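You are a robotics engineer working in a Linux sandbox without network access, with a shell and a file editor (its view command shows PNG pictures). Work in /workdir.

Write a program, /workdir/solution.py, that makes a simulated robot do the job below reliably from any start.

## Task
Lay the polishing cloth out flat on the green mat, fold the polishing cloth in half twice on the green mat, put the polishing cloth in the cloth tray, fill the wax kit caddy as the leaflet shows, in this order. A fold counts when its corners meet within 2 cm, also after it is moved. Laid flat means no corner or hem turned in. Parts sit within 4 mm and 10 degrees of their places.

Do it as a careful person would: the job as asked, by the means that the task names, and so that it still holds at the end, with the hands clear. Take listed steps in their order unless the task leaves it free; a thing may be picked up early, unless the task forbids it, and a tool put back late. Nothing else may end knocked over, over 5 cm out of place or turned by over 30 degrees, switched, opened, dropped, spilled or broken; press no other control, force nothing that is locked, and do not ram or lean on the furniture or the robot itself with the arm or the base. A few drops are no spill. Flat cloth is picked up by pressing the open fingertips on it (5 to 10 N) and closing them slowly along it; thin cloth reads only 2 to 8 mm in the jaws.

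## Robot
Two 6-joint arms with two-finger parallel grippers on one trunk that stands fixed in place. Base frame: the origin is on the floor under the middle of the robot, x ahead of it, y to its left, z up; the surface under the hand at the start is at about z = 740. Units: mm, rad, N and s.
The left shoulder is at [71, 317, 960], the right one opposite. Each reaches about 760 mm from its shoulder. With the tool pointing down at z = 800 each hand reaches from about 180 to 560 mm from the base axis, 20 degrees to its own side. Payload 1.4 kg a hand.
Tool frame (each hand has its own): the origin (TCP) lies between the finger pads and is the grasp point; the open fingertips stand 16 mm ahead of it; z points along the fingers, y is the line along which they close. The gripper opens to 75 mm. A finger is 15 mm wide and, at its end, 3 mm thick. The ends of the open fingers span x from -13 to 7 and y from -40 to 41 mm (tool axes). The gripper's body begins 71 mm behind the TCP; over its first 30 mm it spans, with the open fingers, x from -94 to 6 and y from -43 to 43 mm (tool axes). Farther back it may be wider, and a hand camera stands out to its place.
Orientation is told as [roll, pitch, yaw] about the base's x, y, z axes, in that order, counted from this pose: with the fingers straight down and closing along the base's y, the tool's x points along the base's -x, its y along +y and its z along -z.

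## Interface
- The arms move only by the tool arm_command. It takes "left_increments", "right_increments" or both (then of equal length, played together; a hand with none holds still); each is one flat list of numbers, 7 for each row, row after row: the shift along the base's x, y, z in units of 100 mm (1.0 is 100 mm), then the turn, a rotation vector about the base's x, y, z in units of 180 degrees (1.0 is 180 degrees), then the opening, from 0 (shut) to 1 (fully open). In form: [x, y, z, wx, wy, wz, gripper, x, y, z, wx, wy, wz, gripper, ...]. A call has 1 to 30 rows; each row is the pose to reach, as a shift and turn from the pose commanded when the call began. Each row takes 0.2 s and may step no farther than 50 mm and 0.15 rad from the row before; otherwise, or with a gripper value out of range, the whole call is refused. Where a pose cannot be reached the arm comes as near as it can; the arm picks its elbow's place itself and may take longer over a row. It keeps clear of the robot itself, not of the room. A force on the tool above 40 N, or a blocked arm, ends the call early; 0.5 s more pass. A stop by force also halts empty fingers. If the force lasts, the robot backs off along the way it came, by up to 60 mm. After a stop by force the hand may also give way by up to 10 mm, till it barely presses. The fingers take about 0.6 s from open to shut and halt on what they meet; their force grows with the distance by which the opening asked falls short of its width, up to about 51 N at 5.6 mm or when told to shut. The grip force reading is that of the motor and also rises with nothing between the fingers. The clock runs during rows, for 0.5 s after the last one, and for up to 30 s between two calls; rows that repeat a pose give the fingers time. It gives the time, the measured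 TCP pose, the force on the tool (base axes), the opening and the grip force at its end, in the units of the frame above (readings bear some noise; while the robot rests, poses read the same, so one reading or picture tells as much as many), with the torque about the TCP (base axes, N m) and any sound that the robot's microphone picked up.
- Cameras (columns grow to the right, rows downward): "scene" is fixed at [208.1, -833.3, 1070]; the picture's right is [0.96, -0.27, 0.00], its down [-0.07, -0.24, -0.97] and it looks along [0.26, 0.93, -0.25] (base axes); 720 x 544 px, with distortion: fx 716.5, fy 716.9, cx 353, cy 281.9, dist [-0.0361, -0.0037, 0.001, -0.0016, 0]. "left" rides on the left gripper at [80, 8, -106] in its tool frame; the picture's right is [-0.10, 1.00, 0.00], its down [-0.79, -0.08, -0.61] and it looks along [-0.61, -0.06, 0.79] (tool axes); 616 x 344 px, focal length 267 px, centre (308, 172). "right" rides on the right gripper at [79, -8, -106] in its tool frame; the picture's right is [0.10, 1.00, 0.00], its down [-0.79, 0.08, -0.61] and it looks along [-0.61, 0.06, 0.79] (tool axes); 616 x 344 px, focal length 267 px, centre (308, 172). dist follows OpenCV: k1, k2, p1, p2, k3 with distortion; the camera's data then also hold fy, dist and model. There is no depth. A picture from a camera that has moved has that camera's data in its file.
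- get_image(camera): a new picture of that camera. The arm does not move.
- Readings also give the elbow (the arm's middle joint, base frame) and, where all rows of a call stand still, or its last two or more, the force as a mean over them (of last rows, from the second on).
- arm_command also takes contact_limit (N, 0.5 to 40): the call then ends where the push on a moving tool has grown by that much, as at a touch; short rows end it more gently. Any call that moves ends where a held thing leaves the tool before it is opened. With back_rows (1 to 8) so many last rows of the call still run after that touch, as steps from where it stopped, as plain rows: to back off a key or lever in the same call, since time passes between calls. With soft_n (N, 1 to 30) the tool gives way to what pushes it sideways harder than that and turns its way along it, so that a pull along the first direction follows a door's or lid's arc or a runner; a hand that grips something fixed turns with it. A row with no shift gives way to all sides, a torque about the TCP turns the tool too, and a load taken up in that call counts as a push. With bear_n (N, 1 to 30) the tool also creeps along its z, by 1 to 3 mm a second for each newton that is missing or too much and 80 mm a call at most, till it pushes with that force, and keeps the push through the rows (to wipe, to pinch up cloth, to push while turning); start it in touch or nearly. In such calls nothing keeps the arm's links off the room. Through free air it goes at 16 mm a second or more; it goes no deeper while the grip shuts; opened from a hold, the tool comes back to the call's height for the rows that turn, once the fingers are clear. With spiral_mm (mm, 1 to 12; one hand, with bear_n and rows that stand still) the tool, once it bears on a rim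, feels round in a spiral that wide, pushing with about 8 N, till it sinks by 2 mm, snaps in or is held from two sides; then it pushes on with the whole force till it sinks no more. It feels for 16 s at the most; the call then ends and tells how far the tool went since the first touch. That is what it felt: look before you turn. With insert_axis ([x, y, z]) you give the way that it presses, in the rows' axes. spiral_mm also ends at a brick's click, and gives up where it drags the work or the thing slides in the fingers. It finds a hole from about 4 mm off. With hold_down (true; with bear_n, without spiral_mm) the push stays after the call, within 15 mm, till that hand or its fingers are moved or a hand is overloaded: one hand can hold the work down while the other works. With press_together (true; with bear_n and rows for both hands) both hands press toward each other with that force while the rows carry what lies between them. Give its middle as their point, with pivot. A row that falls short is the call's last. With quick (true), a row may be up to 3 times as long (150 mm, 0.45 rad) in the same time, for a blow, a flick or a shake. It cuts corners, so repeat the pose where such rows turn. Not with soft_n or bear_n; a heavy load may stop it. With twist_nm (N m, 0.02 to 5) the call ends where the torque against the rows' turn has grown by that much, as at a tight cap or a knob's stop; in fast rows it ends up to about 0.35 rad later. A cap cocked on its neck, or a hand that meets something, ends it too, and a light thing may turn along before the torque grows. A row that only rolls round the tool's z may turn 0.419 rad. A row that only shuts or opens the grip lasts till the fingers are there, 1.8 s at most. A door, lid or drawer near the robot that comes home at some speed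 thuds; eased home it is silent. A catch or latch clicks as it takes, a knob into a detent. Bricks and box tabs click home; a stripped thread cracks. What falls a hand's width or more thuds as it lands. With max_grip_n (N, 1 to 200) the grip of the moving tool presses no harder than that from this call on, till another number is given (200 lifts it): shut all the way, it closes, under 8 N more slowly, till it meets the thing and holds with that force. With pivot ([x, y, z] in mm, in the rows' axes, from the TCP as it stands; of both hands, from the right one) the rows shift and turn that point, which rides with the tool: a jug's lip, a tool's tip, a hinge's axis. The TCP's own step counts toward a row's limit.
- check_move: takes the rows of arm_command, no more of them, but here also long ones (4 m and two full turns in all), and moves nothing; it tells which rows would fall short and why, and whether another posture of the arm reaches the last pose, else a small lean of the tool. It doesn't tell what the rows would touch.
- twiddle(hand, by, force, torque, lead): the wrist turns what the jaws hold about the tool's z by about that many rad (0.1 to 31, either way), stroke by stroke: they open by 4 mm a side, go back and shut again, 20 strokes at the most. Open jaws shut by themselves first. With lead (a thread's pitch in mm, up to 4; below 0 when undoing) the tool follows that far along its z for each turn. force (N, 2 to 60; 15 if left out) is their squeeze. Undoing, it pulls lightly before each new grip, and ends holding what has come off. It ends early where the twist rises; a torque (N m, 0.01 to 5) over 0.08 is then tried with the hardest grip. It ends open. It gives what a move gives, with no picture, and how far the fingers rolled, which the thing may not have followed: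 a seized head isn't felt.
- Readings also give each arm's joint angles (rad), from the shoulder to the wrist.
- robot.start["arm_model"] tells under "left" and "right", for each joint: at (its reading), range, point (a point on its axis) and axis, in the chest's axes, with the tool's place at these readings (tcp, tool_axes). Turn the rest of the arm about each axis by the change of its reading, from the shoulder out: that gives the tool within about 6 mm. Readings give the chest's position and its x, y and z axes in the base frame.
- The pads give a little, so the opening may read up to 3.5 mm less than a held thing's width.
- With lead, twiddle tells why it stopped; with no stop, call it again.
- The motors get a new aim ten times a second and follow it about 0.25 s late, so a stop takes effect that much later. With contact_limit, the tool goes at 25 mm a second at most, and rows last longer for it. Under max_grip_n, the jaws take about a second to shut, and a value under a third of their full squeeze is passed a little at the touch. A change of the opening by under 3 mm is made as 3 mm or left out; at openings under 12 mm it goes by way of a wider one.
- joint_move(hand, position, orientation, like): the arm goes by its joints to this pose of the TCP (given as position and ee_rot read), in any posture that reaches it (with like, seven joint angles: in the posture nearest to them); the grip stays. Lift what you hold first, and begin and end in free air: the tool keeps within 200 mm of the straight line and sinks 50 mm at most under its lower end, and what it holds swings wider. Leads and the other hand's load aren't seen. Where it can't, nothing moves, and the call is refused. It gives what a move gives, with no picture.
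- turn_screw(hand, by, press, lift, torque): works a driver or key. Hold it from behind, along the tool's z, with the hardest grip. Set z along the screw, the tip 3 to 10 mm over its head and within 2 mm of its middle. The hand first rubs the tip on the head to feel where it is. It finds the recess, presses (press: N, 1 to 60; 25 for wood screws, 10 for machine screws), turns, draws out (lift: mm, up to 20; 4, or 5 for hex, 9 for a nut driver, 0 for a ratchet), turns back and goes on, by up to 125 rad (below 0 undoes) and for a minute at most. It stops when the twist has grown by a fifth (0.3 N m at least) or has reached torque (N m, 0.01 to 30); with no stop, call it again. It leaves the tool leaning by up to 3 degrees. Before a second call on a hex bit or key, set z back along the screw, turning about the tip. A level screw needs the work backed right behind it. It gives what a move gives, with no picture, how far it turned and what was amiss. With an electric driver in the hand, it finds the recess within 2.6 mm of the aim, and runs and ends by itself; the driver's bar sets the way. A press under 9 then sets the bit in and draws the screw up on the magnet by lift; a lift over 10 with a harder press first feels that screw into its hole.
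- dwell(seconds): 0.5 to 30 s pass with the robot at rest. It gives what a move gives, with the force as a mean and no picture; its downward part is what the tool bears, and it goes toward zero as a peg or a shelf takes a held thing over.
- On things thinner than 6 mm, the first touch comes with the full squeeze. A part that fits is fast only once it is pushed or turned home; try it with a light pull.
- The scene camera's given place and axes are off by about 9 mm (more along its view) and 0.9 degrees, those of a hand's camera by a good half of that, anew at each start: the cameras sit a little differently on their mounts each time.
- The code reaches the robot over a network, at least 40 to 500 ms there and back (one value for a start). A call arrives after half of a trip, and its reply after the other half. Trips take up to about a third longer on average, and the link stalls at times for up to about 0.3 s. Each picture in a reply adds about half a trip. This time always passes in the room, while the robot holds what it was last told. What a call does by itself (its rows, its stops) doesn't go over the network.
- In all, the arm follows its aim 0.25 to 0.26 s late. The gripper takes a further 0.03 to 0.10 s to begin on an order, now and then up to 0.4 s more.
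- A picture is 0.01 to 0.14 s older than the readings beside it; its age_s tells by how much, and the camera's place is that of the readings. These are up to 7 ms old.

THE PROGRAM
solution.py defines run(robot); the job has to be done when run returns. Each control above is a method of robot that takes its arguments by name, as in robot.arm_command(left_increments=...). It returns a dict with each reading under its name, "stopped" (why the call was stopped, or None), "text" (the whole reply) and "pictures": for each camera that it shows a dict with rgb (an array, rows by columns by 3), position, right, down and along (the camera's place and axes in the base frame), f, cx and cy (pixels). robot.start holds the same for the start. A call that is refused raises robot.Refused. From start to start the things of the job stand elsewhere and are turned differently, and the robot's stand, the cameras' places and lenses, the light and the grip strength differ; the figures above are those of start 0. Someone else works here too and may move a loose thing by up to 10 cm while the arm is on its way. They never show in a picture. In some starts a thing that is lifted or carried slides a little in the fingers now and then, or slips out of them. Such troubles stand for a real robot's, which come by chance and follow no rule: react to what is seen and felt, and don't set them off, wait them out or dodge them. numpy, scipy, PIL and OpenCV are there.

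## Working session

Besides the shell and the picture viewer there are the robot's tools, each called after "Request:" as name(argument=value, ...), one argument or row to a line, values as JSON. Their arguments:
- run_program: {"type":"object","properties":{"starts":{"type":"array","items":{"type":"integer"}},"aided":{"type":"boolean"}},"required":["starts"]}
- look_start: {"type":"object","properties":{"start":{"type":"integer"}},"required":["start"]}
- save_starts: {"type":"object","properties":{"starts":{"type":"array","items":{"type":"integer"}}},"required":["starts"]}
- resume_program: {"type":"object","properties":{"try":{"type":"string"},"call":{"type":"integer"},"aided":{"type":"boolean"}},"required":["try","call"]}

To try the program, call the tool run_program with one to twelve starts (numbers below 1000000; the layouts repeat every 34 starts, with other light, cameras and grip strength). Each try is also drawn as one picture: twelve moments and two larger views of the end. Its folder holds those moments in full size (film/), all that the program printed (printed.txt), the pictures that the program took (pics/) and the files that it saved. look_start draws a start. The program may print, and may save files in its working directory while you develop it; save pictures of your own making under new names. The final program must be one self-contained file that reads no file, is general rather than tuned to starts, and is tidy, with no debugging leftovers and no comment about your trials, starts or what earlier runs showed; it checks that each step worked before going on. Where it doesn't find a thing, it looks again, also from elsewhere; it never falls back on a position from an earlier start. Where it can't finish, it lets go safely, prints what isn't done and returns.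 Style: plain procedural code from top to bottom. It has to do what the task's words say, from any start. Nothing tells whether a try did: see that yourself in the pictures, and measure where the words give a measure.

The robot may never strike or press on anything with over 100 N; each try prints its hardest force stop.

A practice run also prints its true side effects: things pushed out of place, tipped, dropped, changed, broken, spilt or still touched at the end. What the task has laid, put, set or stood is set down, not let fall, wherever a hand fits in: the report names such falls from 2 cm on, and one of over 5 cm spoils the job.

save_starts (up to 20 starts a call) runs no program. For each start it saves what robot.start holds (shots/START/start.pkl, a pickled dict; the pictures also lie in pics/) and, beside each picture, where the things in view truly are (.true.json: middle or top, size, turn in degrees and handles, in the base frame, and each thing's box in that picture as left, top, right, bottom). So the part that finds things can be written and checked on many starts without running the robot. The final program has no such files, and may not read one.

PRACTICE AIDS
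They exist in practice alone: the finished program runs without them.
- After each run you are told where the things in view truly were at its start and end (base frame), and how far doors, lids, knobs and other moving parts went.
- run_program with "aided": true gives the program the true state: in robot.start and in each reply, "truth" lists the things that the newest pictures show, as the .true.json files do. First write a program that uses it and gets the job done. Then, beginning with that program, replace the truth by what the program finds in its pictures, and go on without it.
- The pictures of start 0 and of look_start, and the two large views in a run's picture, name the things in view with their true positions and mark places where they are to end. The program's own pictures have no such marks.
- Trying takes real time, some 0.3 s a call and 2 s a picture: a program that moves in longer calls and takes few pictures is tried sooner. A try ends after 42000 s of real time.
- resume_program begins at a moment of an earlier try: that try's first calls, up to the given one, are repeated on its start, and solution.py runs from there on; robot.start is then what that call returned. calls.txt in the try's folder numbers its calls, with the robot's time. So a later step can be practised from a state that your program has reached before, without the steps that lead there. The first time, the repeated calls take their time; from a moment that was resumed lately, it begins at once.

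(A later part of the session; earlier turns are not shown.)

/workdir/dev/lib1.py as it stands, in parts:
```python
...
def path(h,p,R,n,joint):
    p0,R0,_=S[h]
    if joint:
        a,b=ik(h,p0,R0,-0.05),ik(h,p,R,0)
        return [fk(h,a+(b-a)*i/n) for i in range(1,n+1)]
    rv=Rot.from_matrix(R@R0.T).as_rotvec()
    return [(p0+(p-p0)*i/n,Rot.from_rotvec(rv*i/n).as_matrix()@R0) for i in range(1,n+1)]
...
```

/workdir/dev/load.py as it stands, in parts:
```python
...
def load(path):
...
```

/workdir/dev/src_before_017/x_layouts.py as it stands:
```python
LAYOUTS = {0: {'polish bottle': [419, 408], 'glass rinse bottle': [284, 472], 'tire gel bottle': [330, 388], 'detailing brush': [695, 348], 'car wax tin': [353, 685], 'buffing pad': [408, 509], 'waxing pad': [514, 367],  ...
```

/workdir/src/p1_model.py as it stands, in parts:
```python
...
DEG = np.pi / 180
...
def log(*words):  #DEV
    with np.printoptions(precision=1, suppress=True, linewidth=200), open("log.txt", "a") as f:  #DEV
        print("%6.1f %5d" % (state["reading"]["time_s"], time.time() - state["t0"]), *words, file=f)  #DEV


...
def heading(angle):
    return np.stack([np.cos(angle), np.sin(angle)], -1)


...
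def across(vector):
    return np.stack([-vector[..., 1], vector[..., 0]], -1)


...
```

```bash
cd /workdir/runs; for s in 0 12 2 4 5 8 9 11 13 17 19 26; do echo "== $s"; grep -E "DONE|FLAT|TROUBLE|GIVEUP|TAIL|CORNERS|PARAMS" 022_start$s/log.txt | cut -c1-170 | sed 's/PARAMS \[\([12]\), \(((0, [0-9]*)\).*/PARAMS \1 \2/' | head -14; done
```

```text
== 0
  30.4    77 layout 0 PARAMS 2 ((0, 42)
  76.7   368 TAIL [364, 291, 257]
 128.0   764 TAIL [425, 385, 326]
 265.1  1866 DONE chain True
 281.9  1916 CORNERS [[-127, 166], [-132, -186], [165, -183], [167, 165]] sides [352. 297. 349. 294.] [456. 461.] area 0.975
 281.9  1916 CORNERS [[-127, 166], [-132, -186], [165, -183], [167, 165]] sides [352. 297. 349. 294.] [456. 461.] area 0.975
 281.9  1916 FLAT
 324.4  2152 DONE fold1 True
 335.3  2176 CORNERS [[-188, 65], [35, -205], [151, -113], [-77, 160]] sides [350. 148. 356. 146.] [383. 382.] area 0.492
 407.2  2735 DONE fold2 True
 416.0  2757 CORNERS [[-125, 51], [-13, -74], [97, 17], [-20, 145]] sides [167. 142. 173. 141.] [225. 219.] area 0.238
 418.7  2762 DONE stow False
== 12
  25.2    66 layout 12 PARAMS 2 ((0, 57)
  81.5   418 TAIL [349, 286]
 131.5   823 TAIL [369, 280]
 185.8  1194 TAIL [402, 346, 313]
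 258.6  1672 DONE chain False
 270.0  1698 CORNERS [[118, 183], [40, -221], [95, -205], [133, 184]] sides [412.  57. 391.  15.] [389. 416.] area 0.270
 270.0  1698 CORNERS [[118, 183], [40, -221], [95, -205], [133, 184]] sides [412.  57. 391.  15.] [389. 416.] area 0.270
 270.0  1698 NOT FLAT
== 2
  27.6    60 layout 2 PARAMS 1 ((0, 42)
  70.5   316 TAIL [312, 254]
 121.8   692 TAIL [414, 389]
 275.4  1865 DONE chain True
 284.6  1893 CORNERS [[-120, 204], [-113, -183], [75, -23], [110, 82]] sides [388. 248. 110. 260.] [299. 347.] area 0.482
 284.6  1893 CORNERS [[-120, 204], [-113, -183], [75, -23], [110, 82]] sides [388. 248. 110. 260.] [299. 347.] area 0.482
 284.6  1893 NOT FLAT
== 4
  35.9    86 layout 4 PARAMS 1 ((0, 57)
  83.6   352 TAIL [394, 300]
 142.1   800 TAIL [369, 320]
 198.2  1172 TAIL [418, 280]
 333.5  2236 DONE chain True
 346.0  2272 CORNERS [[-85, 195], [-90, -167], [129, -191], [154, 158]] sides [362. 220. 350. 241.] [441. 406.] area 0.795
 367.8  2368 DONE p True
 378.4  2391 CORNERS [[-86, 193], [-93, -167], [133, -192], [157, 159]] sides [360. 227. 352. 245.] [443. 410.] area 0.804
 401.0  2492 DONE p True
 415.6  2521 CORNERS [[-93, 187], [-145, -161], [98, -203], [154, 144]] sides [352. 247. 352. 250.] [434. 428.] area 0.831
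 415.6  2521 NOT FLAT
 466.6  2805 DONE fold1 True
 478.1  2830 CORNERS [[57, 148], [-175, -124], [-55, -227], [175, 44]] sides [358. 158. 355. 157.] [391. 388.] area 0.554
 549.2  3327 DONE fold2 True
== 5
  29.9    66 layout 5 PARAMS 2 ((0, 42)
  85.0   444 TAIL [346, 325, 247]
 138.6   855 TAIL [410, 375]
 295.8  2095 DONE chain True
 309.5  2127 CORNERS [[-114, 170], [-133, -187], [161, -179], [165, 160]] sides [357. 294. 340. 279.] [444. 458.] area 0.949
 328.9  2216 DONE p True
 341.5  2252 CORNERS [[-131, 173], [-142, -184], [154, -183], [161, 160]] sides [357. 296. 342. 292.] [455. 458.] area 0.973
 358.9  2329 DONE p True
 372.2  2354 CORNERS [[-134, 173], [-151, -182], [145, -187], [158, 158]] sides [356. 296. 345. 293.] [456. 460.] area 0.975
 372.2  2354 FLAT
 411.4  2562 DONE fold1 True
 422.4  2588 CORNERS [[-167, 63], [59, -208], [170, -119], [-57, 157]] sides [353. 143. 357. 144.] [383. 383.] area 0.492
 491.6  2999 DONE fold2 True
 498.9  3017 CORNERS [[-101, 6], [21, -115], [120, -22], [5, 108]] sides [172. 136. 174. 146.] [223. 224.] area 0.242
== 8
  32.0    66 layout 8 PARAMS 2 ((0, 57)
  92.4   462 TAIL [238]
 153.9   942 TAIL [353, 274]
 234.8  1444 TAIL [384, 297]
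 323.7  1762 DONE chain False
 338.8  1799 CORNERS [[-7, 169], [-121, -13], [103, -222], [130, -201]] sides [215. 306.  34. 395.] [406. 314.] area 0.460
 338.8  1799 CORNERS [[-7, 169], [-121, -13], [103, -222], [130, -201]] sides [215. 306.  34. 395.] [406. 314.] area 0.460
 338.8  1799 NOT FLAT
== 9
  31.1    66 layout 9 PARAMS 1 ((0, 42)
  83.4   383 TAIL [336]
 137.1   681 TAIL [344]
 208.7  1109 TAIL [396, 312]
 370.2  2307 DONE chain True
 386.2  2341 CORNERS [[-131, 174], [-129, -180], [162, -179], [164, 173]] sides [355. 291. 352. 296.] [459. 460.] area 0.975
 386.2  2341 CORNERS [[-131, 174], [-129, -180], [162, -179], [164, 173]] sides [355. 291. 352. 296.] [459. 460.] area 0.975
 386.2  2341 FLAT
 437.6  2557 DONE fold1 True
 448.8  2585 CORNERS [[-96, 169], [-181, 53], [95, -168], [183, -50]] sides [144. 354. 147. 355.] [387. 379.] area 0.503
 502.4  2952 DONE fold2 True
 513.5  2975 CORNERS [[-135, -29], [-13, -159], [81, -49], [-27, 72]] sides [178. 145. 162. 147.] [217. 231.] area 0.268
 544.2  3195 DONE stow True
== 11
  33.4    81 layout 11 PARAMS 1 ((0, 57)
  82.2   383 TAIL [360, 252]
 131.3   717 TAIL [407, 308]
 206.7  1248 DONE chain False
 255.1  1581 TAIL [411, 309]
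 298.3  1830 TAIL [423, 334]
 424.6  2709 DONE chain True
 436.5  2738 CORNERS [[-84, 161], [-71, -200], [155, -172], [144, 172]] sides [361. 227. 345. 228.] [410. 429.] area 0.759
 459.1  2850 DONE p True
 471.6  2877 CORNERS [[-79, 162], [-146, -193], [107, -204], [139, 143]] sides [361. 253. 348. 219.] [410. 440.] area 0.794
 494.0  2957 DONE p True
 507.1  2982 CORNERS [[-78, 157], [-145, -187], [128, -211], [154, 139]] sides [351. 274. 351. 232.] [421. 443.] area 0.842
 507.1  2982 NOT FLAT
 545.5  3184 DONE fold1 True
== 13
  28.0    71 layout 13 PARAMS 2 ((0, 42)
  67.6   332 TAIL [299, 267]
 134.3   839 TAIL [403, 305]
 314.1  2149 DONE chain True
 329.4  2188 CORNERS [[-106, 171], [-131, -184], [164, -189], [169, 155]] sides [356. 295. 345. 275.] [451. 453.] area 0.955
 352.5  2303 DONE p True
 369.6  2351 CORNERS [[-121, 172], [-142, -184], [152, -195], [170, 155]] sides [356. 295. 351. 291.] [458. 461.] area 0.986
 369.6  2351 CORNERS [[-121, 172], [-142, -184], [152, -195], [170, 155]] sides [356. 295. 351. 291.] [458. 461.] area 0.986
 369.6  2351 FLAT
 415.9  2580 DONE fold1 True
 427.6  2607 CORNERS [[-103, 169], [-189, 53], [97, -162], [183, -43]] sides [145. 358. 146. 356.] [386. 384.] area 0.496
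 493.2  3005 DONE fold2 True
 501.4  3024 CORNERS [[-51, 92], [-105, -34], [63, -103], [124, 8]] sides [137. 181. 127. 195.] [226. 233.] area 0.273
 554.2  3437 DONE stow True
== 17
  33.0    70 layout 17 PARAMS 2 ((0, 57)
  84.4   380 TAIL [365, 316]
 133.5   742 TAIL [417]
 312.1  2146 DONE chain True
 325.2  2181 CORNERS [[-96, 174], [-138, -187], [151, -173], [149, 178]] sides [364. 290. 352. 245.] [427. 465.] area 0.886
 355.2  2302 DONE p True
 371.1  2336 CORNERS [[-91, 176], [-138, -185], [153, -175], [154, 178]] sides [364. 291. 354. 246.] [428. 467.] area 0.889
 395.4  2411 DONE p True
 412.3  2448 CORNERS [[-95, 173], [-138, -186], [152, -176], [155, 179]] sides [362. 290. 355. 250.] [427. 468.] area 0.888
 412.3  2448 NOT FLAT
 470.4  2739 DONE fold1 False
 479.6  2761 CORNERS [[-111, 156], [64, -155], [178, -76], [-25, 217]] sides [356. 139. 357. 106.] [371. 383.] area 0.438
 479.6  2761 DONE fold2 False
 486.4  2776 CORNERS [[-111, 155], [62, -155], [178, -75], [-26, 218]] sides [355. 140. 357. 106.] [370. 382.] area 0.439
== 19
  28.3    72 layout 19 PARAMS 1 ((0, 42)
  81.5   448 TAIL [352]
 164.9   979 TAIL [385, 329, 257]
 317.7  2105 DONE chain True
 332.3  2141 CORNERS [[-129, 184], [-133, -172], [161, -181], [159, 161]] sides [356. 294. 342. 289.] [466. 444.] area 0.958
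 353.7  2231 DONE p True
 369.5  2276 CORNERS [[-133, 182], [-141, -176], [155, -182], [159, 161]] sides [358. 296. 343. 293.] [465. 451.] area 0.975
 391.0  2375 DONE p True
 403.9  2402 CORNERS [[-135, 182], [-149, -175], [147, -187], [161, 160]] sides [358. 297. 347. 297.] [464. 458.] area 0.983
 403.9  2402 FLAT
 446.4  2632 DONE fold1 True
 458.3  2660 CORNERS [[-96, 166], [-180, 47], [110, -156], [183, -52]] sides [146. 354. 126. 354.] [383. 376.] area 0.487
 540.0  3209 DONE fold2 True
 549.5  3234 CORNERS [[-132, 13], [-10, -115], [88, -21], [-34, 102]] sides [177. 136. 173. 132.] [223. 219.] area 0.246
== 26
  32.2    66 layout 26 PARAMS 1 ((0, 57)
  78.4   342 TAIL [377, 269]
 127.2   727 TAIL [419, 393, 344]
 268.3  1782 DONE chain True
 283.6  1827 CORNERS [[-72, 162], [-77, -190], [157, -184], [160, 163]] sides [352. 235. 347. 232.] [415. 425.] area 0.794
 308.6  1964 DONE p True
 321.6  1992 CORNERS [[-138, 169], [-113, -190], [123, -203], [151, 143]] sides [360. 236. 347. 291.] [454. 425.] area 0.924
 346.4  2091 DONE p True
 361.4  2124 CORNERS [[-164, 173], [-151, -190], [80, -212], [127, 133]] sides [363. 232. 348. 294.] [456. 426.] area 0.908
 361.4  2124 NOT FLAT
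 397.5  2352 DONE fold1 True
 410.3  2376 CORNERS [[55, 148], [-176, -115], [-87, -208], [171, 59]] sides [350. 129. 372. 146.] [384. 388.] area 0.497
 489.2  2867 DONE fold2 True
 498.9  2891 CORNERS [[-118, -15], [-35, -129], [99, -51], [0, 99]] sides [141. 154. 180. 165.] [220. 230.] area 0.255
```

```bash
cd /workdir/dev; cat v12.py; cat v13.py; cat v14.py; cat v11.py
```

```text
# python3 v12.py RUN s:first,... n cell : n surveys from index first on
from load import *
run=sys.argv[1]; n=int(sys.argv[3]); cell=float(sys.argv[4]); ims=[]
for spec in sys.argv[2].split(','):
    s,lo=spec.split(':'); lo=int(lo); p=f'{run}_start{s}'; V=load(p); conv=mat_offset(p); row=[]
    for k,nums in list(enumerate(state['surveys']))[lo:lo+n]:
        vs=[V[i-1] for i in nums]; im,pix=ortho(vs,cell,(195,225))
        for n_,tag,t in state.get('truths',[]):
            if n_==nums[-1]:
                for j,c in enumerate(conv(t['own_corners'])): cv2.circle(im,tp(pix(c)),3,[(255,0,255),(0,255,255),(255,255,255),(0,0,255)][j],-1)
        row.append(label(im,f'{s}.{k}'))
    ims+=row+[im*0]*(n-len(row))
show(ims,int(sys.argv[5]) if len(sys.argv)>5 else n)
# python3 v13.py RUN_startN n1,n2,.. cols : zoom on the packet with true corners
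from load import *
p=sys.argv[1]; V=load(p); conv=mat_offset(p); ims=[]
for n in map(int,sys.argv[2].split(',')):
    v=V[n-1]; t=min(state['truths'],key=lambda t:abs(t[0]-n-0.4))[2]; c=np.array(t['own_corners']); P=np.c_[conv(c),c[:,2]]
    px=project(v,P); m=project(v,np.r_[conv(np.array(t['centre'])),750]).astype(int)
    x0,y0=np.clip(m[0]-130,0,356),np.clip(m[1]-110,0,124)
    im=cv2.resize(v['rgb'][y0:y0+220,x0:x0+260],None,fx=2.3,fy=2.3,interpolation=cv2.INTER_CUBIC)
    for j,q in enumerate(px): cv2.circle(im,tp((q-(x0,y0))*2.3),3,[(255,0,255),(0,255,255),(255,255,255),(0,0,255)][j],-1)
    ims.append(label(im,n))
show(ims,int(sys.argv[3]))
# python3 v14.py RUN_startN ... : packet zoom of the untagged pictures after fold 2, with true corners
from load import *
ims=[]
for p in sys.argv[1:]:
    V=load(p); conv=mat_offset(p)
    k=[(n,t) for n,tag,t in state['truths'] if tag=='survey'][-1]
    for v in V[k[0]-2:k[0]]:
        t=k[1]; c=np.array(t['own_corners']); P=np.c_[conv(c),c[:,2]]
        px=project(v,P); m=project(v,np.r_[conv(np.array(t['centre'])),750]).astype(int)
        x0,y0=np.clip(m[0]-130,0,356),np.clip(m[1]-110,0,124)
        im=cv2.resize(v['rgb'][y0:y0+220,x0:x0+260],None,fx=2.0,fy=2.0,interpolation=cv2.INTER_CUBIC)
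        for j,q in enumerate(px): cv2.circle(im,tp((q-(x0,y0))*2.0),3,[(255,0,255),(0,255,255),(255,255,255),(0,0,255)][j],-1)
        ims.append(label(im,p))
show(ims,3)
# python3 v11.py RUN start n1,n2,.. cols scale [x0 x1 y0 y1]: whole pictures
from load import *
V=load(f'{sys.argv[1]}_start{sys.argv[2]}'); c=list(map(int,sys.argv[6:10])) if len(sys.argv)>6 else [0,616,0,344]
show([label(V[int(n)-1]['rgb'][c[2]:c[3],c[0]:c[1]].copy(),f"{n} {V[int(n)-1].get('tag','')}") for n in sys.argv[3].split(',')],int(sys.argv[4]),'m',float(sys.argv[5]))
```

```bash
cd /workdir/runs; for s in 12 2 8 11; do echo "== $s"; grep -E "SURVEY|ACT take|LAY|PINCHED|TRACES|TEXT|DONE|shifts \[[^]]*[1-9]|TRUTH held" 022_start$s/log.txt | sed 's/np.float64//g' | cut -c1-200 | awk '$1<330' | sed -n '1,48p' | cut -c1-190 | grep -v "TRUTH held" ; done | head -150
```

```text
== 12
  36.5    91 SURVEY 0 right 2 [-0.5  0.1] [(114, -18, 126, 3.4), (52, 52, 123, 3.5), (-42, 21, 105, 3.4), (-73, -16, 115, 2.3), (-87, -141, 103, 2.5)]
  36.5    91 ACT take right [ -86.7 -140.8]
  53.2   161 PINCHED [('right', 2.4, -29, 6, 0)]
  53.2   161 LAY [array([ 110.4, -195.6])]
  81.5   418 SURVEY 1 left 2 [-81.6 113.2] [(11, 75, 123, 2.1), (-99, 86, 57, 5.1)]
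  91.0   468 ACT take right [-99.1  85.7]
 103.3   558   TEXT stopped in row 18 (right hand): the held thing left the tool; the commanded pose is now the measured one ['stopped in row 18 (right hand): the held thing left the tool; t
 106.8   588 PINCHED [('right', 2.4, 0, 140, 0)]
 106.8   588 LAY [array([ 111. , -196.9])]
 131.5   823 SURVEY 2 left 2 [-81.2 113.1] [(63, 87, 117, 2.6), (-104, 113, 108, 4.0)]
 141.9   855 ACT take right [-103.9  113.1]
 160.9   985 PINCHED [('right', 3.1, 0, 139, 0)]
 160.9   985 LAY [array([ 111.3, -197.1])]
 185.8  1194 SURVEY 3 left 2 [-81.2 113.1] [(22, 145, 134, 1.2), (-50, 179, 100, 2.8), (-127, 15, 119, 1.2)]
 185.8  1194 ACT take left [-50.4 178.6]
 196.3  1276   TEXT stopped in row 4 (left hand): the held thing left the tool; the commanded pose is now the measured one ['stopped in row 4 (left hand): the held thing left the tool; the c
 199.2  1300   TEXT stopped in row 10 (left hand): the held thing left the tool; the commanded pose is now the measured one ['stopped in row 10 (left hand): the held thing left the tool; the
 201.3  1320   TEXT stopped in row 6 (left hand): the held thing left the tool; the commanded pose is now the measured one ['stopped in row 6 (left hand): the held thing left the tool; the c
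 202.6  1335 PINCHED [('left', 2.9, 0, -71, -8)]
 202.6  1335 LAY [array([131.3, 184.8]), array([  48.2, -199.1])]
 227.8  1502 SURVEY 4 right 2 [-108.7   32.8] [(-117, -19, 106, 2.6)]
 227.8  1503 ACT take right [-116.8  -19.3]
 245.5  1595 PINCHED [('right', 2.4, -7, 42, 0)]
 254.1  1656 SURVEY 5 left 2 [-75.3  69.1] []
 258.6  1672 DONE chain False
 270.0  1698 SURVEY 6 right 3 [0.3 0.3] [(50, -228, 64, 10.0), (166, -123, 123, 2.3), (126, 185, 43, 8.2)]
== 2
  38.1    81 SURVEY 0 left 2 [ 0. -0.] [(123, 15, 99, 2.5), (81, 115, 124, 3.1), (-82, 65, 130, 2.9), (-76, -69, 113, 1.6)]
  38.1    82 ACT take left [122.9  14.8]
  52.2   160 PINCHED [('left', 3.3, 0, 325, 0)]
  52.2   160 LAY [array([120.8, 217.1])]
  70.5   316 SURVEY 1 right 2 [ -38.9 -111.3] [(86, -40, 109, 4.8), (-46, -52, 97, 1.1)]
  83.2   389 ACT take left [-46.3 -51.7]
  97.5   481 PINCHED [('left', 2.0, 0, 230, 0)]
  97.5   481 LAY [array([120.8, 217. ])]
 121.8   692 SURVEY 2 right 3 [ -38.7 -111.3] [(-153, -66, 124, 2.1), (-141, -110, 99, 1.5)]
 121.8   692 ACT take right [-140.7 -110.2]
 133.4   793 PINCHED [('right', 2.3, -52, 4, -36)]
 133.4   793 LAY [array([114.5, 204.7]), array([ 204. , -189.9])]
 133.4   794 shifts [(20.0), (10.0), 0.0, 0.0, 0.0, 0.0, 0.0]
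 154.9   951 SURVEY 3 left 3 [-52.4 -37.1] [(-51, -102, 101, 1.8)]
 158.4   959 ACT take right [ -51.  -102.3]
 171.7  1023 PINCHED [('right', 2.6, 0, 73, 0)]
 179.7  1080 SURVEY 4 left 2 [-37.4   9.3] [(58, -18, 99, 1.4)]
 179.7  1080 ACT take left [ 57.7 -17.8]
 192.5  1164 PINCHED [('left', 0.0, 0, -24, 36)]
 202.0  1241 SURVEY 5 left 2 [ 57.8 -17.9] [(61, -15, 102, 2.2)]
 202.0  1242 ACT take left [ 60.6 -15.2]
 217.1  1367 PINCHED [('left', 2.3, 0, -27, 40)]
 217.1  1367 LAY [array([102.5, 192.4]), array([ 187.9, -185.1])]
 217.1  1367 shifts [(10.0), 0.0, 0.0, 0.0, 0.0, 0.0, 0.0]
 237.8  1534 SURVEY 6 right 2 [  -8.7 -115. ] [(-6, -157, 95, 2.2)]
 237.8  1534 ACT take right [  -6.5 -157.3]
 252.9  1632 PINCHED [('right', 2.6, 0, 113, 0)]
 252.9  1632 LAY [array([-51., 159.]), array([ -51., -183.])]
 269.2  1794   TEXT None ["left hand out of reach, approached as far as the arm can: row 1 (row 1: the arm would meet the robot's body; short by 4.0 mm and 0.0 rad)"]
 275.4  1865 DONE chain True
 284.6  1893 SURVEY 7 left 2 [-0.1 -0. ] [(76, -21, 115, 3.5), (114, 77, 97, 2.0), (-121, 201, 103, 5.6), (-107, -188, 51, 7.4)]
== 8
  43.0    89 SURVEY 0 right 2 [1.2 0.5] [(87, -59, 122, 2.6), (86, 12, 116, 5.0), (49, 35, 134, 2.5), (1, 39, 136, 5.5), (-94, 33, 133, 3.6), (-139, -98, 110, 2.1)]
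  43.0    90 ACT take right [-139.1  -97.6]
  56.1   135   TEXT stopped in row 4 (right hand): the held thing left the tool; the commanded pose is now the measured one ['stopped in row 4 (right hand): the held thing left the tool; the
  63.1   193 PINCHED [('right', 2.9, -22, 4, 0)]
  63.1   193 LAY [array([ 114.1, -201.4])]
  92.4   462 SURVEY 1 left 2 [-81.9 105.7] [(-61, -41, 100, 2.2)]
 102.4   505 ACT take right [-60.6 -40.7]
 115.4   578   TEXT stopped in row 6 (right hand): the held thing left the tool; the commanded pose is now the measured one ['stopped in row 6 (right hand): the held thing left the tool; the
 118.9   613   TEXT stopped in row 10 (right hand): the held thing left the tool; the commanded pose is now the measured one ['stopped in row 10 (right hand): the held thing left the tool; t
 123.2   665 PINCHED [('right', 1.5, -22, -22, 0)]
 123.2   665 LAY [array([ 114.6, -201.9])]
 153.9   942 SURVEY 2 left 2 [-81.9 105.7] [(43, 66, 138, 3.2), (-38, 117, 92, 3.0)]
 163.3   980 ACT take right [-38.3 117.1]
 176.9  1057   TEXT stopped in row 18 (right hand): the held thing left the tool; the commanded pose is now the measured one ['stopped in row 18 (right hand): the held thing left the tool; t
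 181.0  1081 PINCHED [('right', 0.0, 0, 107, 0)]
 189.6  1103 SURVEY 3 right 2 [-38.1 117.1] [(-39, 119, 84, 2.1), (-62, 54, 133, 4.9)]
 189.6  1103 ACT take right [-38.6 119.1]
 205.1  1172   TEXT stopped in row 22 (right hand): the held thing left the tool; the commanded pose is now the measured one ['stopped in row 22 (right hand): the held thing left the tool; t
 208.6  1206 PINCHED [('right', 2.1, 0, 101, 0)]
 208.6  1206 LAY [array([ 114.7, -201.9])]
 234.8  1444 SURVEY 4 left 2 [-81.9 105.7] [(-17, 163, 132, 2.0), (-119, -14, 118, 2.0)]
 245.9  1480 ACT take right [-17. 163.]
 256.7  1510   TEXT stopped in row 4 (right hand): the force on the tool passed its limit at 41 N (the readings are from after the stop); the commanded pose is now the measured one ['stops s
 265.3  1562 PINCHED [('right', 0.0, 0, 87, 12)]
 275.1  1585 SURVEY 5 right 2 [-16.8 162.9] [(-20, 162, 122, 4.0)]
 275.1  1585 ACT take right [-19.6 161.9]
 288.0  1624   TEXT stopped in row 8 (right hand): the held thing left the tool; the commanded pose is now the measured one ['stops so far: 1, the hardest at 41 N', 'stopped in row 8 (right 
 294.2  1657 PINCHED [('right', 0.0, 0, 96, 12)]
 301.1  1674 SURVEY 6 right 1 [-19.6 161.9] [(-20, 162, 120, 4.7)]
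 301.1  1674 ACT take right [-20.4 161.9]
 317.2  1744 PINCHED [('right', 0.0, 0, 98, 12)]
 323.7  1762 SURVEY 7 right 1 [-20.4 161.9] [(-25, 158, 119, 4.9)]
 323.7  1762 DONE chain False
== 11
  44.8   103 SURVEY 0 left 2 [-0.6  0.3] [(107, 15, 132, 2.8), (112, 87, 138, 3.9), (74, 124, 115, 4.9), (-88, 103, 110, 3.9), (-114, -28, 105, 2.6)]
  44.8   103 ACT take left [-113.7  -28.1]
  57.7   172 PINCHED [('left', 2.3, 0, 219, 0)]
  57.7   172 LAY [array([115.7, 203.8])]
  82.2   383 SURVEY 1 right 2 [ -82.4 -103.2] [(35, -40, 120, 1.4), (-142, -58, 70, 3.6)]
  92.6   423 ACT take left [-141.9  -58.3]
 107.3   507 PINCHED [('left', 2.3, 0, 221, 20)]
 107.3   507 LAY [array([115.5, 203.5])]
 131.3   717 SURVEY 2 right 2 [ -82.7 -103.4] [(1, -88, 104, 1.2), (-185, -82, 100, 8.9)]
 131.3   717 ACT take right [-184.6  -82.5]
 145.5   822 PINCHED [('right', 3.6, -22, 9, -28)]
 145.5   822 LAY [array([ 78. , 201.5]), array([ 114.1, -195.2])]
 145.5   823 shifts [(10.0), 0.0, 0.0, 0.0, 0.0, 0.0, (-10.0)]
 176.9  1069 SURVEY 3 left 2 [-111.2  -13.1] [(-64, -15, 119, 3.8), (7, -105, 111, 2.4)]
 176.9  1069 TRACES [ 91.7 117.1]
 181.1  1077 ACT take right [   6.9 -104.9]
 195.7  1157 PINCHED [('right', 1.7, 0, 85, 0)]
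 202.7  1220 SURVEY 4 left 2 [-90.1  31. ] [(-19, -61, 111, 3.1)]
 206.7  1248 DONE chain False
 214.0  1270 SURVEY 5 left 1 [-0.1  0.5] [(163, -172, 131, 2.9), (79, 205, 89, 4.6), (-19, -60, 117, 3.1), (12, -107, 112, 3.0), (97, -218, 84, 9.3)]
 214.0  1270 ACT take left [ 78.9 205.2]
 228.9  1342 PINCHED [('left', 2.6, 22, -58, -4)]
 228.9  1342 LAY [array([115.7, 203.8])]
 255.1  1581 SURVEY 6 right 2 [ -82.7 -102.8] [(25, -97, 118, 2.7), (-153, -112, 99, 2.6)]
 262.6  1601 ACT take left [-152.5 -111.6]
 275.7  1665 PINCHED [('left', 2.6, 0, 226, 28)]
 275.7  1665 LAY [array([115.6, 203.6])]
 298.3  1830 SURVEY 7 right 2 [ -82.9 -103. ] [(2, -116, 115, 2.1), (-176, -107, 49, 5.3)]
 298.3  1831 ACT take right [-176.3 -107.1]
 312.2  1948 PINCHED [('right', 2.6, 0, 31, -24)]
 312.2  1948 LAY [array([ 77.2, 209.3]), array([ 114.2, -203.1])]
 312.2  1948 shifts [(10.0), 0.0, 0.0, 0.0, 0.0, 0.0, (-10.0)]
```

```bash
cd /workdir/dev; python3 v12.py 022 12:0,2:0,8:0,11:0 9 2.0 9
```

```text
(no output)
```

View /workdir/view/m.png

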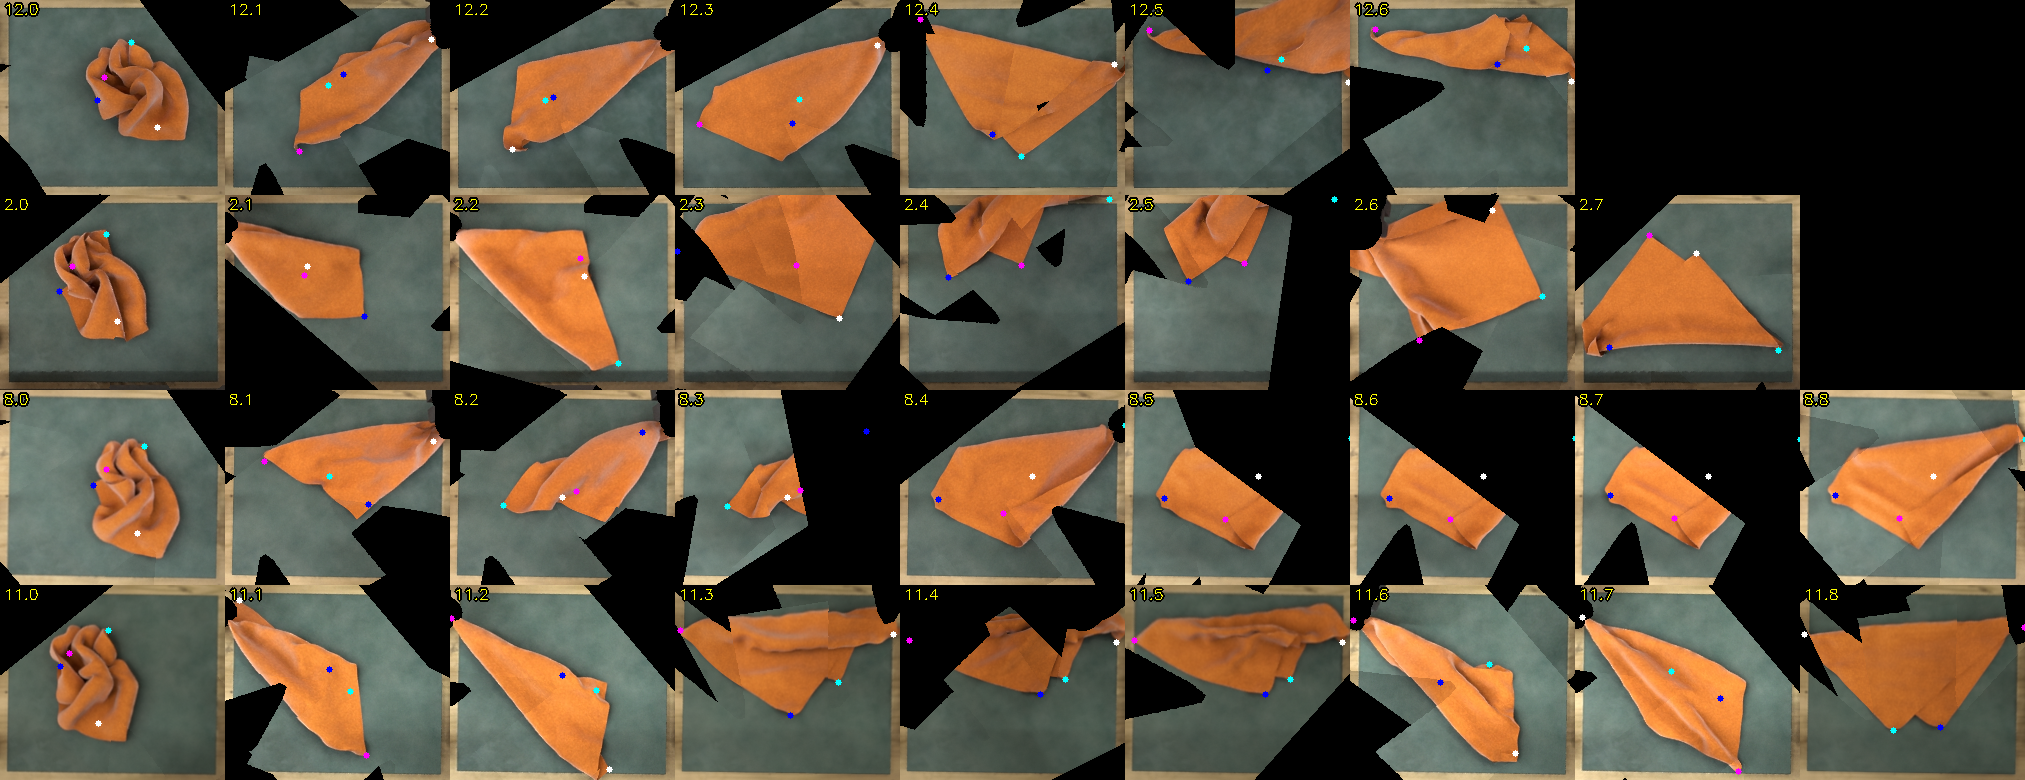

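```bash
cd /workdir/runs; ls -d 02[3-9]*; grep -vE "rows to|settle|picture|EDGE|mat points" 029_start5/log.txt | sed 's/np.float64//g' | cut -c1-260 | head -60
```

```text
023_start5
024_start5
025_start5
026_start5
027_start5
028_start5
029_start5
 425.4     7 ACT fold2 left 1.0536034717380534 [('l', 0, 39, -32, 'camera in 0.8 lean in -0.5'), ('r', 0, 39, 36, 'camera in 0.8 lean in 0.6'), ('f', 0, 39, 4, 'camera in 1.0 lean in 0.1')]
 434.9    40 BITE left 13.249244933354303 aside -1.6080568091972747
 443.2    92 BITE left 6.632877206363219 aside -3.3950171028456797
 448.7   136 PINCHED [('left', 2.4, 0, 39, 4)]
 448.7   138 TRUTH hem [[167, -97, 8], [-33, 145, 3], [-32, 153, 1], [166, -92, 1]] open 0.49 top 27.0 sides [314.   8. 315.   9.] diag [320. 309.]
 461.7   201 PINCHED [('left', 4.2, 0, 39, -32)]
 461.7   204 TRUTH again [[165, -90, 7], [-33, 145, 3], [-31, 153, 1], [165, -89, 1]] open 0.49 top 25.0 sides [307.   8. 311.   6.] diag [312. 307.]
 463.6   220 TRUTH dragged [[166, -92, 9], [-31, 145, 3], [-31, 152, 1], [165, -89, 1]] open 0.46 top 43.0 sides [308.   7. 311.   9.] diag [314. 305.]
 468.1   256 ACT arch 1.25 28.5
 481.3   350 PINCHED [('right', 3.6, 0, 39, 36)]
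 481.3   353 TRUTH rim [[164, -92, 8], [-31, 145, 3], [-31, 152, 1], [165, -90, 1]] open 0.46 top 43.0 sides [307.   7. 311.   7.] diag [312. 306.]
 481.3   353 ACT span 118.09257864650839
 481.3   357 ACT lay2 0.4347269310283616 [ 60.1 -60.1] -45.55833457768835
 481.3   357 shifts [0.0, 0.0, 0.0, 0.0, 0.0, 0.0, 0.0]
 481.3   357 GAP 16
 487.7   399 TRUTH hanging [[-68, 158, 34], [-88, 169, 38], [-73, 174, 26], [-75, 170, 30]] open 0.07 top 211.0 sides [23. 20.  6. 14.] diag [19. 15.]
 487.7   403 GAP 19
 495.3   461 TRUTH held [[4, 97, 1], [-16, 102, 6], [-7, 110, 4], [-5, 104, 3]] open 0.24 top 36.0 sides [21. 12.  6. 12.] diag [17. 12.]
 498.7   498 GAP 20
 500.5   507 DONE fold2 True
 508.6   532 TRUTH survey [[7, 96, 1], [-6, 101, 7], [-5, 110, 4], [-2, 104, 3]] open 0.27 top 21.0 sides [15. 10.  7. 12.] diag [19.  6.]
 508.6   532 SURVEY 0 left 2 [ 0. -0.] [(28, -118, 103, 1.9), (131, -10, 103, 3.3), (-4, 109, 94, 1.1), (-102, 0, 97, 1.9)]
 508.6   532 TRUTH spread 18.681541692269406
 511.3   537 ACT even 24.0 [-0.2  0.8 -0.6]
 524.6   597 PINCHED [('right', 3.3, 0, 44, 24)]
 524.6   600 TRUTH taken [[7, 96, 1], [-5, 100, 7], [-4, 109, 4], [-2, 103, 3]] open 0.26 top 29.0 sides [14. 10.  6. 12.] diag [17.  6.]
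 530.9   650 TRUTH drawn [[21, 87, 1], [15, 84, 7], [17, 94, 4], [17, 91, 3]] open 0.27 top 22.0 sides [ 9. 11.  3.  6.] diag [9. 8.]
 535.0   670 TRUTH clear [[21, 87, 1], [15, 84, 7], [17, 95, 4], [17, 91, 3]] open 0.27 top 16.0 sides [ 9. 12.  4.  6.] diag [9. 8.]
 535.0   670 TRUTH spread 11.575836902790225
 543.3   712 PINCHED [('right', 3.0, 0, 44, 24)]
 543.3   716 TRUTH taken [[21, 87, 1], [15, 84, 7], [17, 95, 4], [17, 91, 3]] open 0.27 top 16.0 sides [ 9. 12.  4.  6.] diag [9. 8.]
 546.6   747 TRUTH lifted [[110, -47, 1], [104, -45, 7], [110, -38, 4], [109, -41, 3]] open 0.23 top 83.0 sides [ 9. 10.  3.  6.] diag [9. 8.]
 551.6   793 TRUTH held [[102, -284, 2], [98, -282, 8], [106, -277, 6], [103, -278, 4]] open 0.26 top 20.0 sides [ 7. 10.  4.  6.] diag [9. 8.]
 554.9   817 DONE stow True
 554.9   819 TRUTH end [[102, -284, 2], [98, -282, 8], [106, -276, 6], [104, -278, 4]] open 0.27 top 19.0 sides [ 7. 10.  3.  7.] diag [10.  8.]
 554.9   819 TRUTH spread 10.198039027185569
```

```bash
cd /workdir/dev; cat > /tmp/vv.py <<'E'
import sys; sys.path.insert(0,'/workdir/dev')
from load import *
V=load('029_start5'); print([(v['number'],v['hand'][0],v.get('tag','')) for v in V])
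E
python3 /tmp/vv.py; python3 - <<'E'
import sys; sys.path.insert(0,'/workdir/dev')
from load import *
import collections
d=collections.defaultdict(list)
for k,v in LAYOUTS.items(): d[tuple((np.array(v['cloth tray'])+(0,355)).round().astype(int).tolist())].append(k)
for k in sorted(d): print(k,d[k])
E
```

```text
[(1, 'l', 'edge'), (2, 'l', 'pinch'), (3, 'l', 'edge'), (4, 'l', 'slid'), (5, 'l', 'pinch'), (6, 'l', 'edge'), (7, 'l', 'lifted'), (8, 'l', 'around'), (9, 'l', 'lifted'), (10, 'l', 'dragged'), (11, 'r', 'edge'), (12, 'r', 'arch'), (13, 'r', 'around'), (14, 'r', 'lifted'), (15, 'r', 'held'), (16, 'l', 'held'), (17, 'l', 'opened'), (18, 'r', 'opened'), (19, 'l', ''), (20, 'l', ''), (21, 'r', 'around'), (22, 'r', 'lifted'), (23, 'r', 'drawn'), (24, 'r', 'opened'), (25, 'r', 'clear'), (26, 'r', 'around'), (27, 'r', 'lifted'), (28, 'r', 'lifted'), (29, 'r', 'held'), (30, 'r', 'opened')]
(340, 0) [6]
(340, 100) [15, 16]
(340, 150) [2]
(390, -100) [4, 32, 33]
(390, 0) [18, 23, 31]
(390, 100) [5, 11]
(390, 150) [13]
(440, -150) [12, 28]
(440, -50) [26]
(440, 0) [9, 17]
(440, 50) [10]
(440, 100) [0, 19]
(440, 150) [3, 7, 24, 25]
(440, 250) [22]
(490, -200) [1]
(490, -100) [8, 14, 20, 21, 29, 30]
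(490, 0) [27]
```

```bash
cd /workdir/dev; python3 v11.py 029 5 1,2,4,5,7,8,9,10,11,12,13,14,15,16,17,18,19,21,22,23,24,25,26,28,29,30 5 0.62
```

```text
(no output)
```

View /workdir/view/m.png

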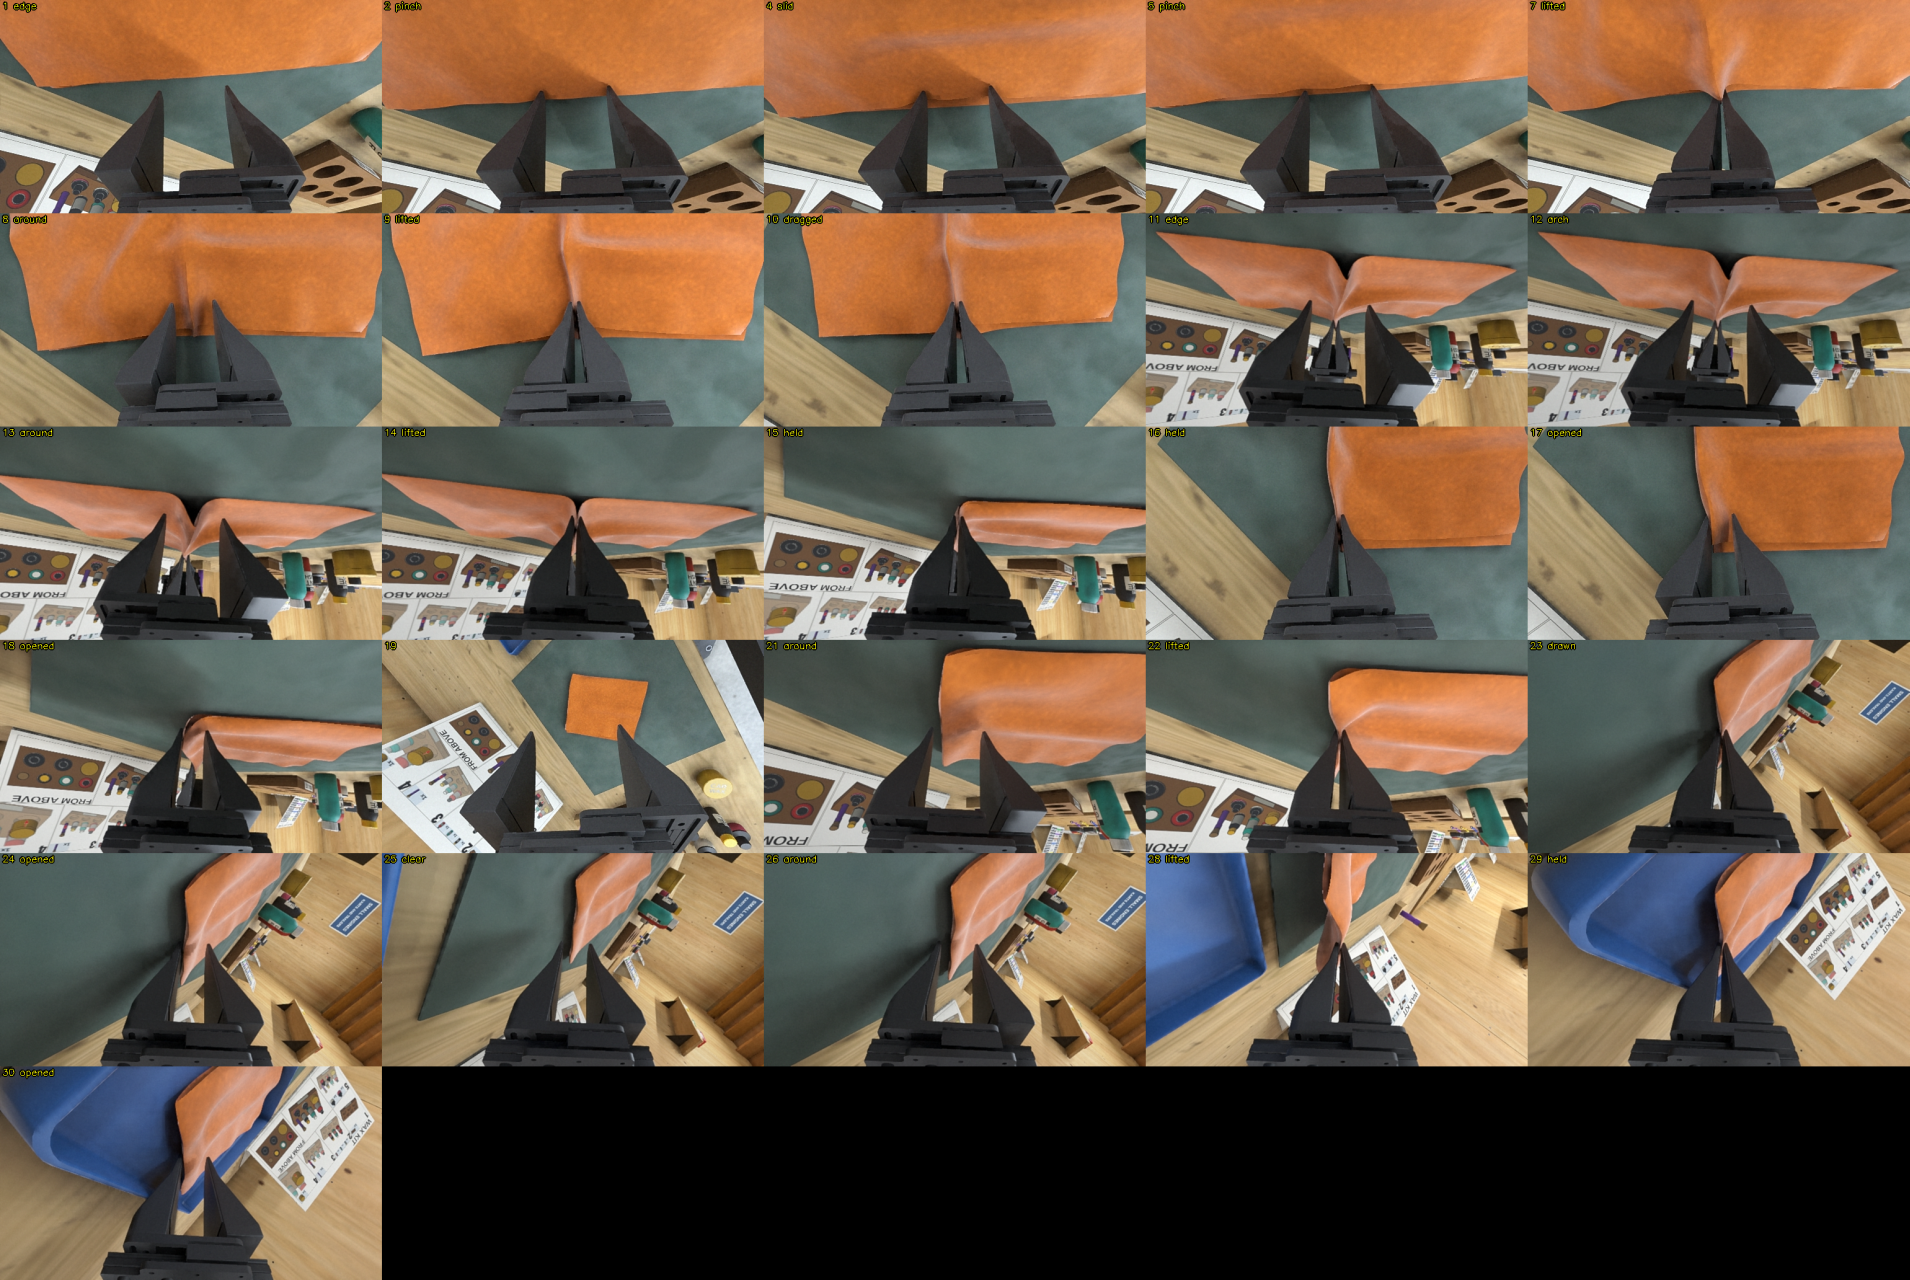

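```bash
cd /workdir/dev; cat > /tmp/lay1.py <<'E'
import sys,re; sys.path.insert(0,'/workdir/dev')
from load import *
import ast
for run in sorted(glob.glob('/workdir/runs/02[0-2]_start*')):
    L=open(run+'/log.txt').read().splitlines()
    for i,l in enumerate(L):
        if 'ACT fold ' in l:
            way=heading(float(l.split()[-1])*DEG); prev=[x for x in L[:i] if 'CORNERS' in x][-1:]
            for m in L[i:]:
                if 'TRUTH survey' in m:
                    c=np.array(ast.literal_eval(m[m.index('[['):m.index(']]')+2]),float)
                    s=c[:,:2]@across(way); o=np.argsort(s); out=[]
                    for a,b in (o[:2],o[2:]):
                        if c[a,2]>c[b,2]: a,b=b,a
                        d=c[b]-c[a]; out.append('top protrudes %3.0f side %3.0f z %d/%d'%(-d[:2]@way,d[:2]@across(way),c[a,2],c[b,2]))
                    print(run[-12:],'way',l.split()[-1][:6],out,prev[0][-10:] if prev else '')
                    break
E
python3 /tmp/lay1.py; grep -E "ACT fold2|BITE|PINCHED|TRUTH (hem|rim|dragged|survey)" /workdir/runs/022_start0/log.txt | awk '$1>330' | cut -c1-220
```

```text
s/020_start0 way -128.3 ['top protrudes   1 side   3 z 1/6', 'top protrudes  -4 side   2 z 3/4'] area 0.981
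/020_start11 way -141.0 ['top protrudes   4 side   6 z 1/2', 'top protrudes   1 side   2 z 1/6'] area 0.996
/020_start13 way -52.15 ['top protrudes -39 side -24 z -2/1', 'top protrudes  25 side  37 z 1/1'] area 0.910
/020_start22 way -63.80 ['top protrudes 336 side 124 z 1/1', 'top protrudes 299 side 160 z 2/7'] area 0.911
/020_start26 way -127.8 ['top protrudes   2 side   3 z 1/5', 'top protrudes  -1 side   3 z 0/1'] area 0.972
s/022_start0 way -140.5 ['top protrudes   1 side   6 z 1/10', 'top protrudes  -5 side  -3 z 2/9'] area 0.975
/022_start11 way -141.0 ['top protrudes   7 side   4 z 4/17', 'top protrudes  -0 side   5 z 3/8'] area 0.842
/022_start13 way -128.2 ['top protrudes   2 side   6 z 1/13', 'top protrudes  -5 side  -1 z 0/3'] area 0.986
/022_start17 way -139.6 ['top protrudes  31 side  -8 z 1/4', 'top protrudes   2 side  -6 z 1/2'] area 0.888
/022_start19 way -128.0 ['top protrudes   2 side   7 z 1/14', 'top protrudes -14 side  -2 z 0/1'] area 0.983
/022_start26 way 140.13 ['top protrudes   1 side -13 z 4/5', 'top protrudes   7 side  29 z 10/19'] area 0.908
s/022_start4 way 139.23 ['top protrudes -47 side   4 z 1/14', 'top protrudes -32 side  -2 z 1/6'] area 0.831
s/022_start5 way -140.5 ['top protrudes  -4 side   6 z 1/3', 'top protrudes  -4 side   7 z 1/8'] area 0.975
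s/022_start9 way -128.1 ['top protrudes  -0 side   8 z 1/12', 'top protrudes  -8 side   1 z 1/3'] area 0.975
 335.3  2176 TRUTH survey [[-80, 161, 1], [152, -113, 2], [146, -114, 9], [-76, 157, 10]] open 0.52 top 10.0 sides [359.   9. 350.  11.] diag [356. 353.]
 335.3  2176 ACT fold2 right 1.3018399952312585 [('l', 0, 39, -16, 'camera in 1.0 lean in -0.3'), ('r', 0, 39, 40, 'camera in 0.8 lean in 0.6')]
 349.2  2219 BITE right 7.409028750798209 aside 2.140256445099504
 358.7  2308 PINCHED [('right', 1.8, 0, 39, 0)]
 360.7  2332 TRUTH dragged [[-84, 155, 1], [143, -119, 2], [127, -100, 8], [-68, 134, 10]] open 0.49 top 47.0 sides [356.  26. 305.  28.] diag [331. 330.]
 368.0  2396 BITE left 1.6209544969897545 aside 1.6213558106697465
 373.8  2439 BITE left 2.355347863451674 aside -1.4765782868659008
 379.5  2486 BITE left 3.8165544697229628 aside 1.9993301168864146
 386.3  2542 PINCHED [('left', 2.0, 0, 39, -16)]
 386.3  2547 TRUTH rim [[-66, 150, 1], [140, -98, 2], [124, -81, 8], [-51, 128, 10]] open 0.47 top 48.0 sides [322.  24. 273.  28.] diag [299. 296.]
 416.0  2757 TRUTH survey [[-19, 147, 1], [-17, 125, 1], [-56, 83, 1], [1, 124, 12]] open 0.25 top 45.0 sides [22. 57. 71. 32.] diag [74. 21.]
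```

```bash
cd /workdir/dev; python3 v11.py 029 5 2,4,5,7,8,9 2 3.0 160 480 60 220
```

```text
(no output)
```

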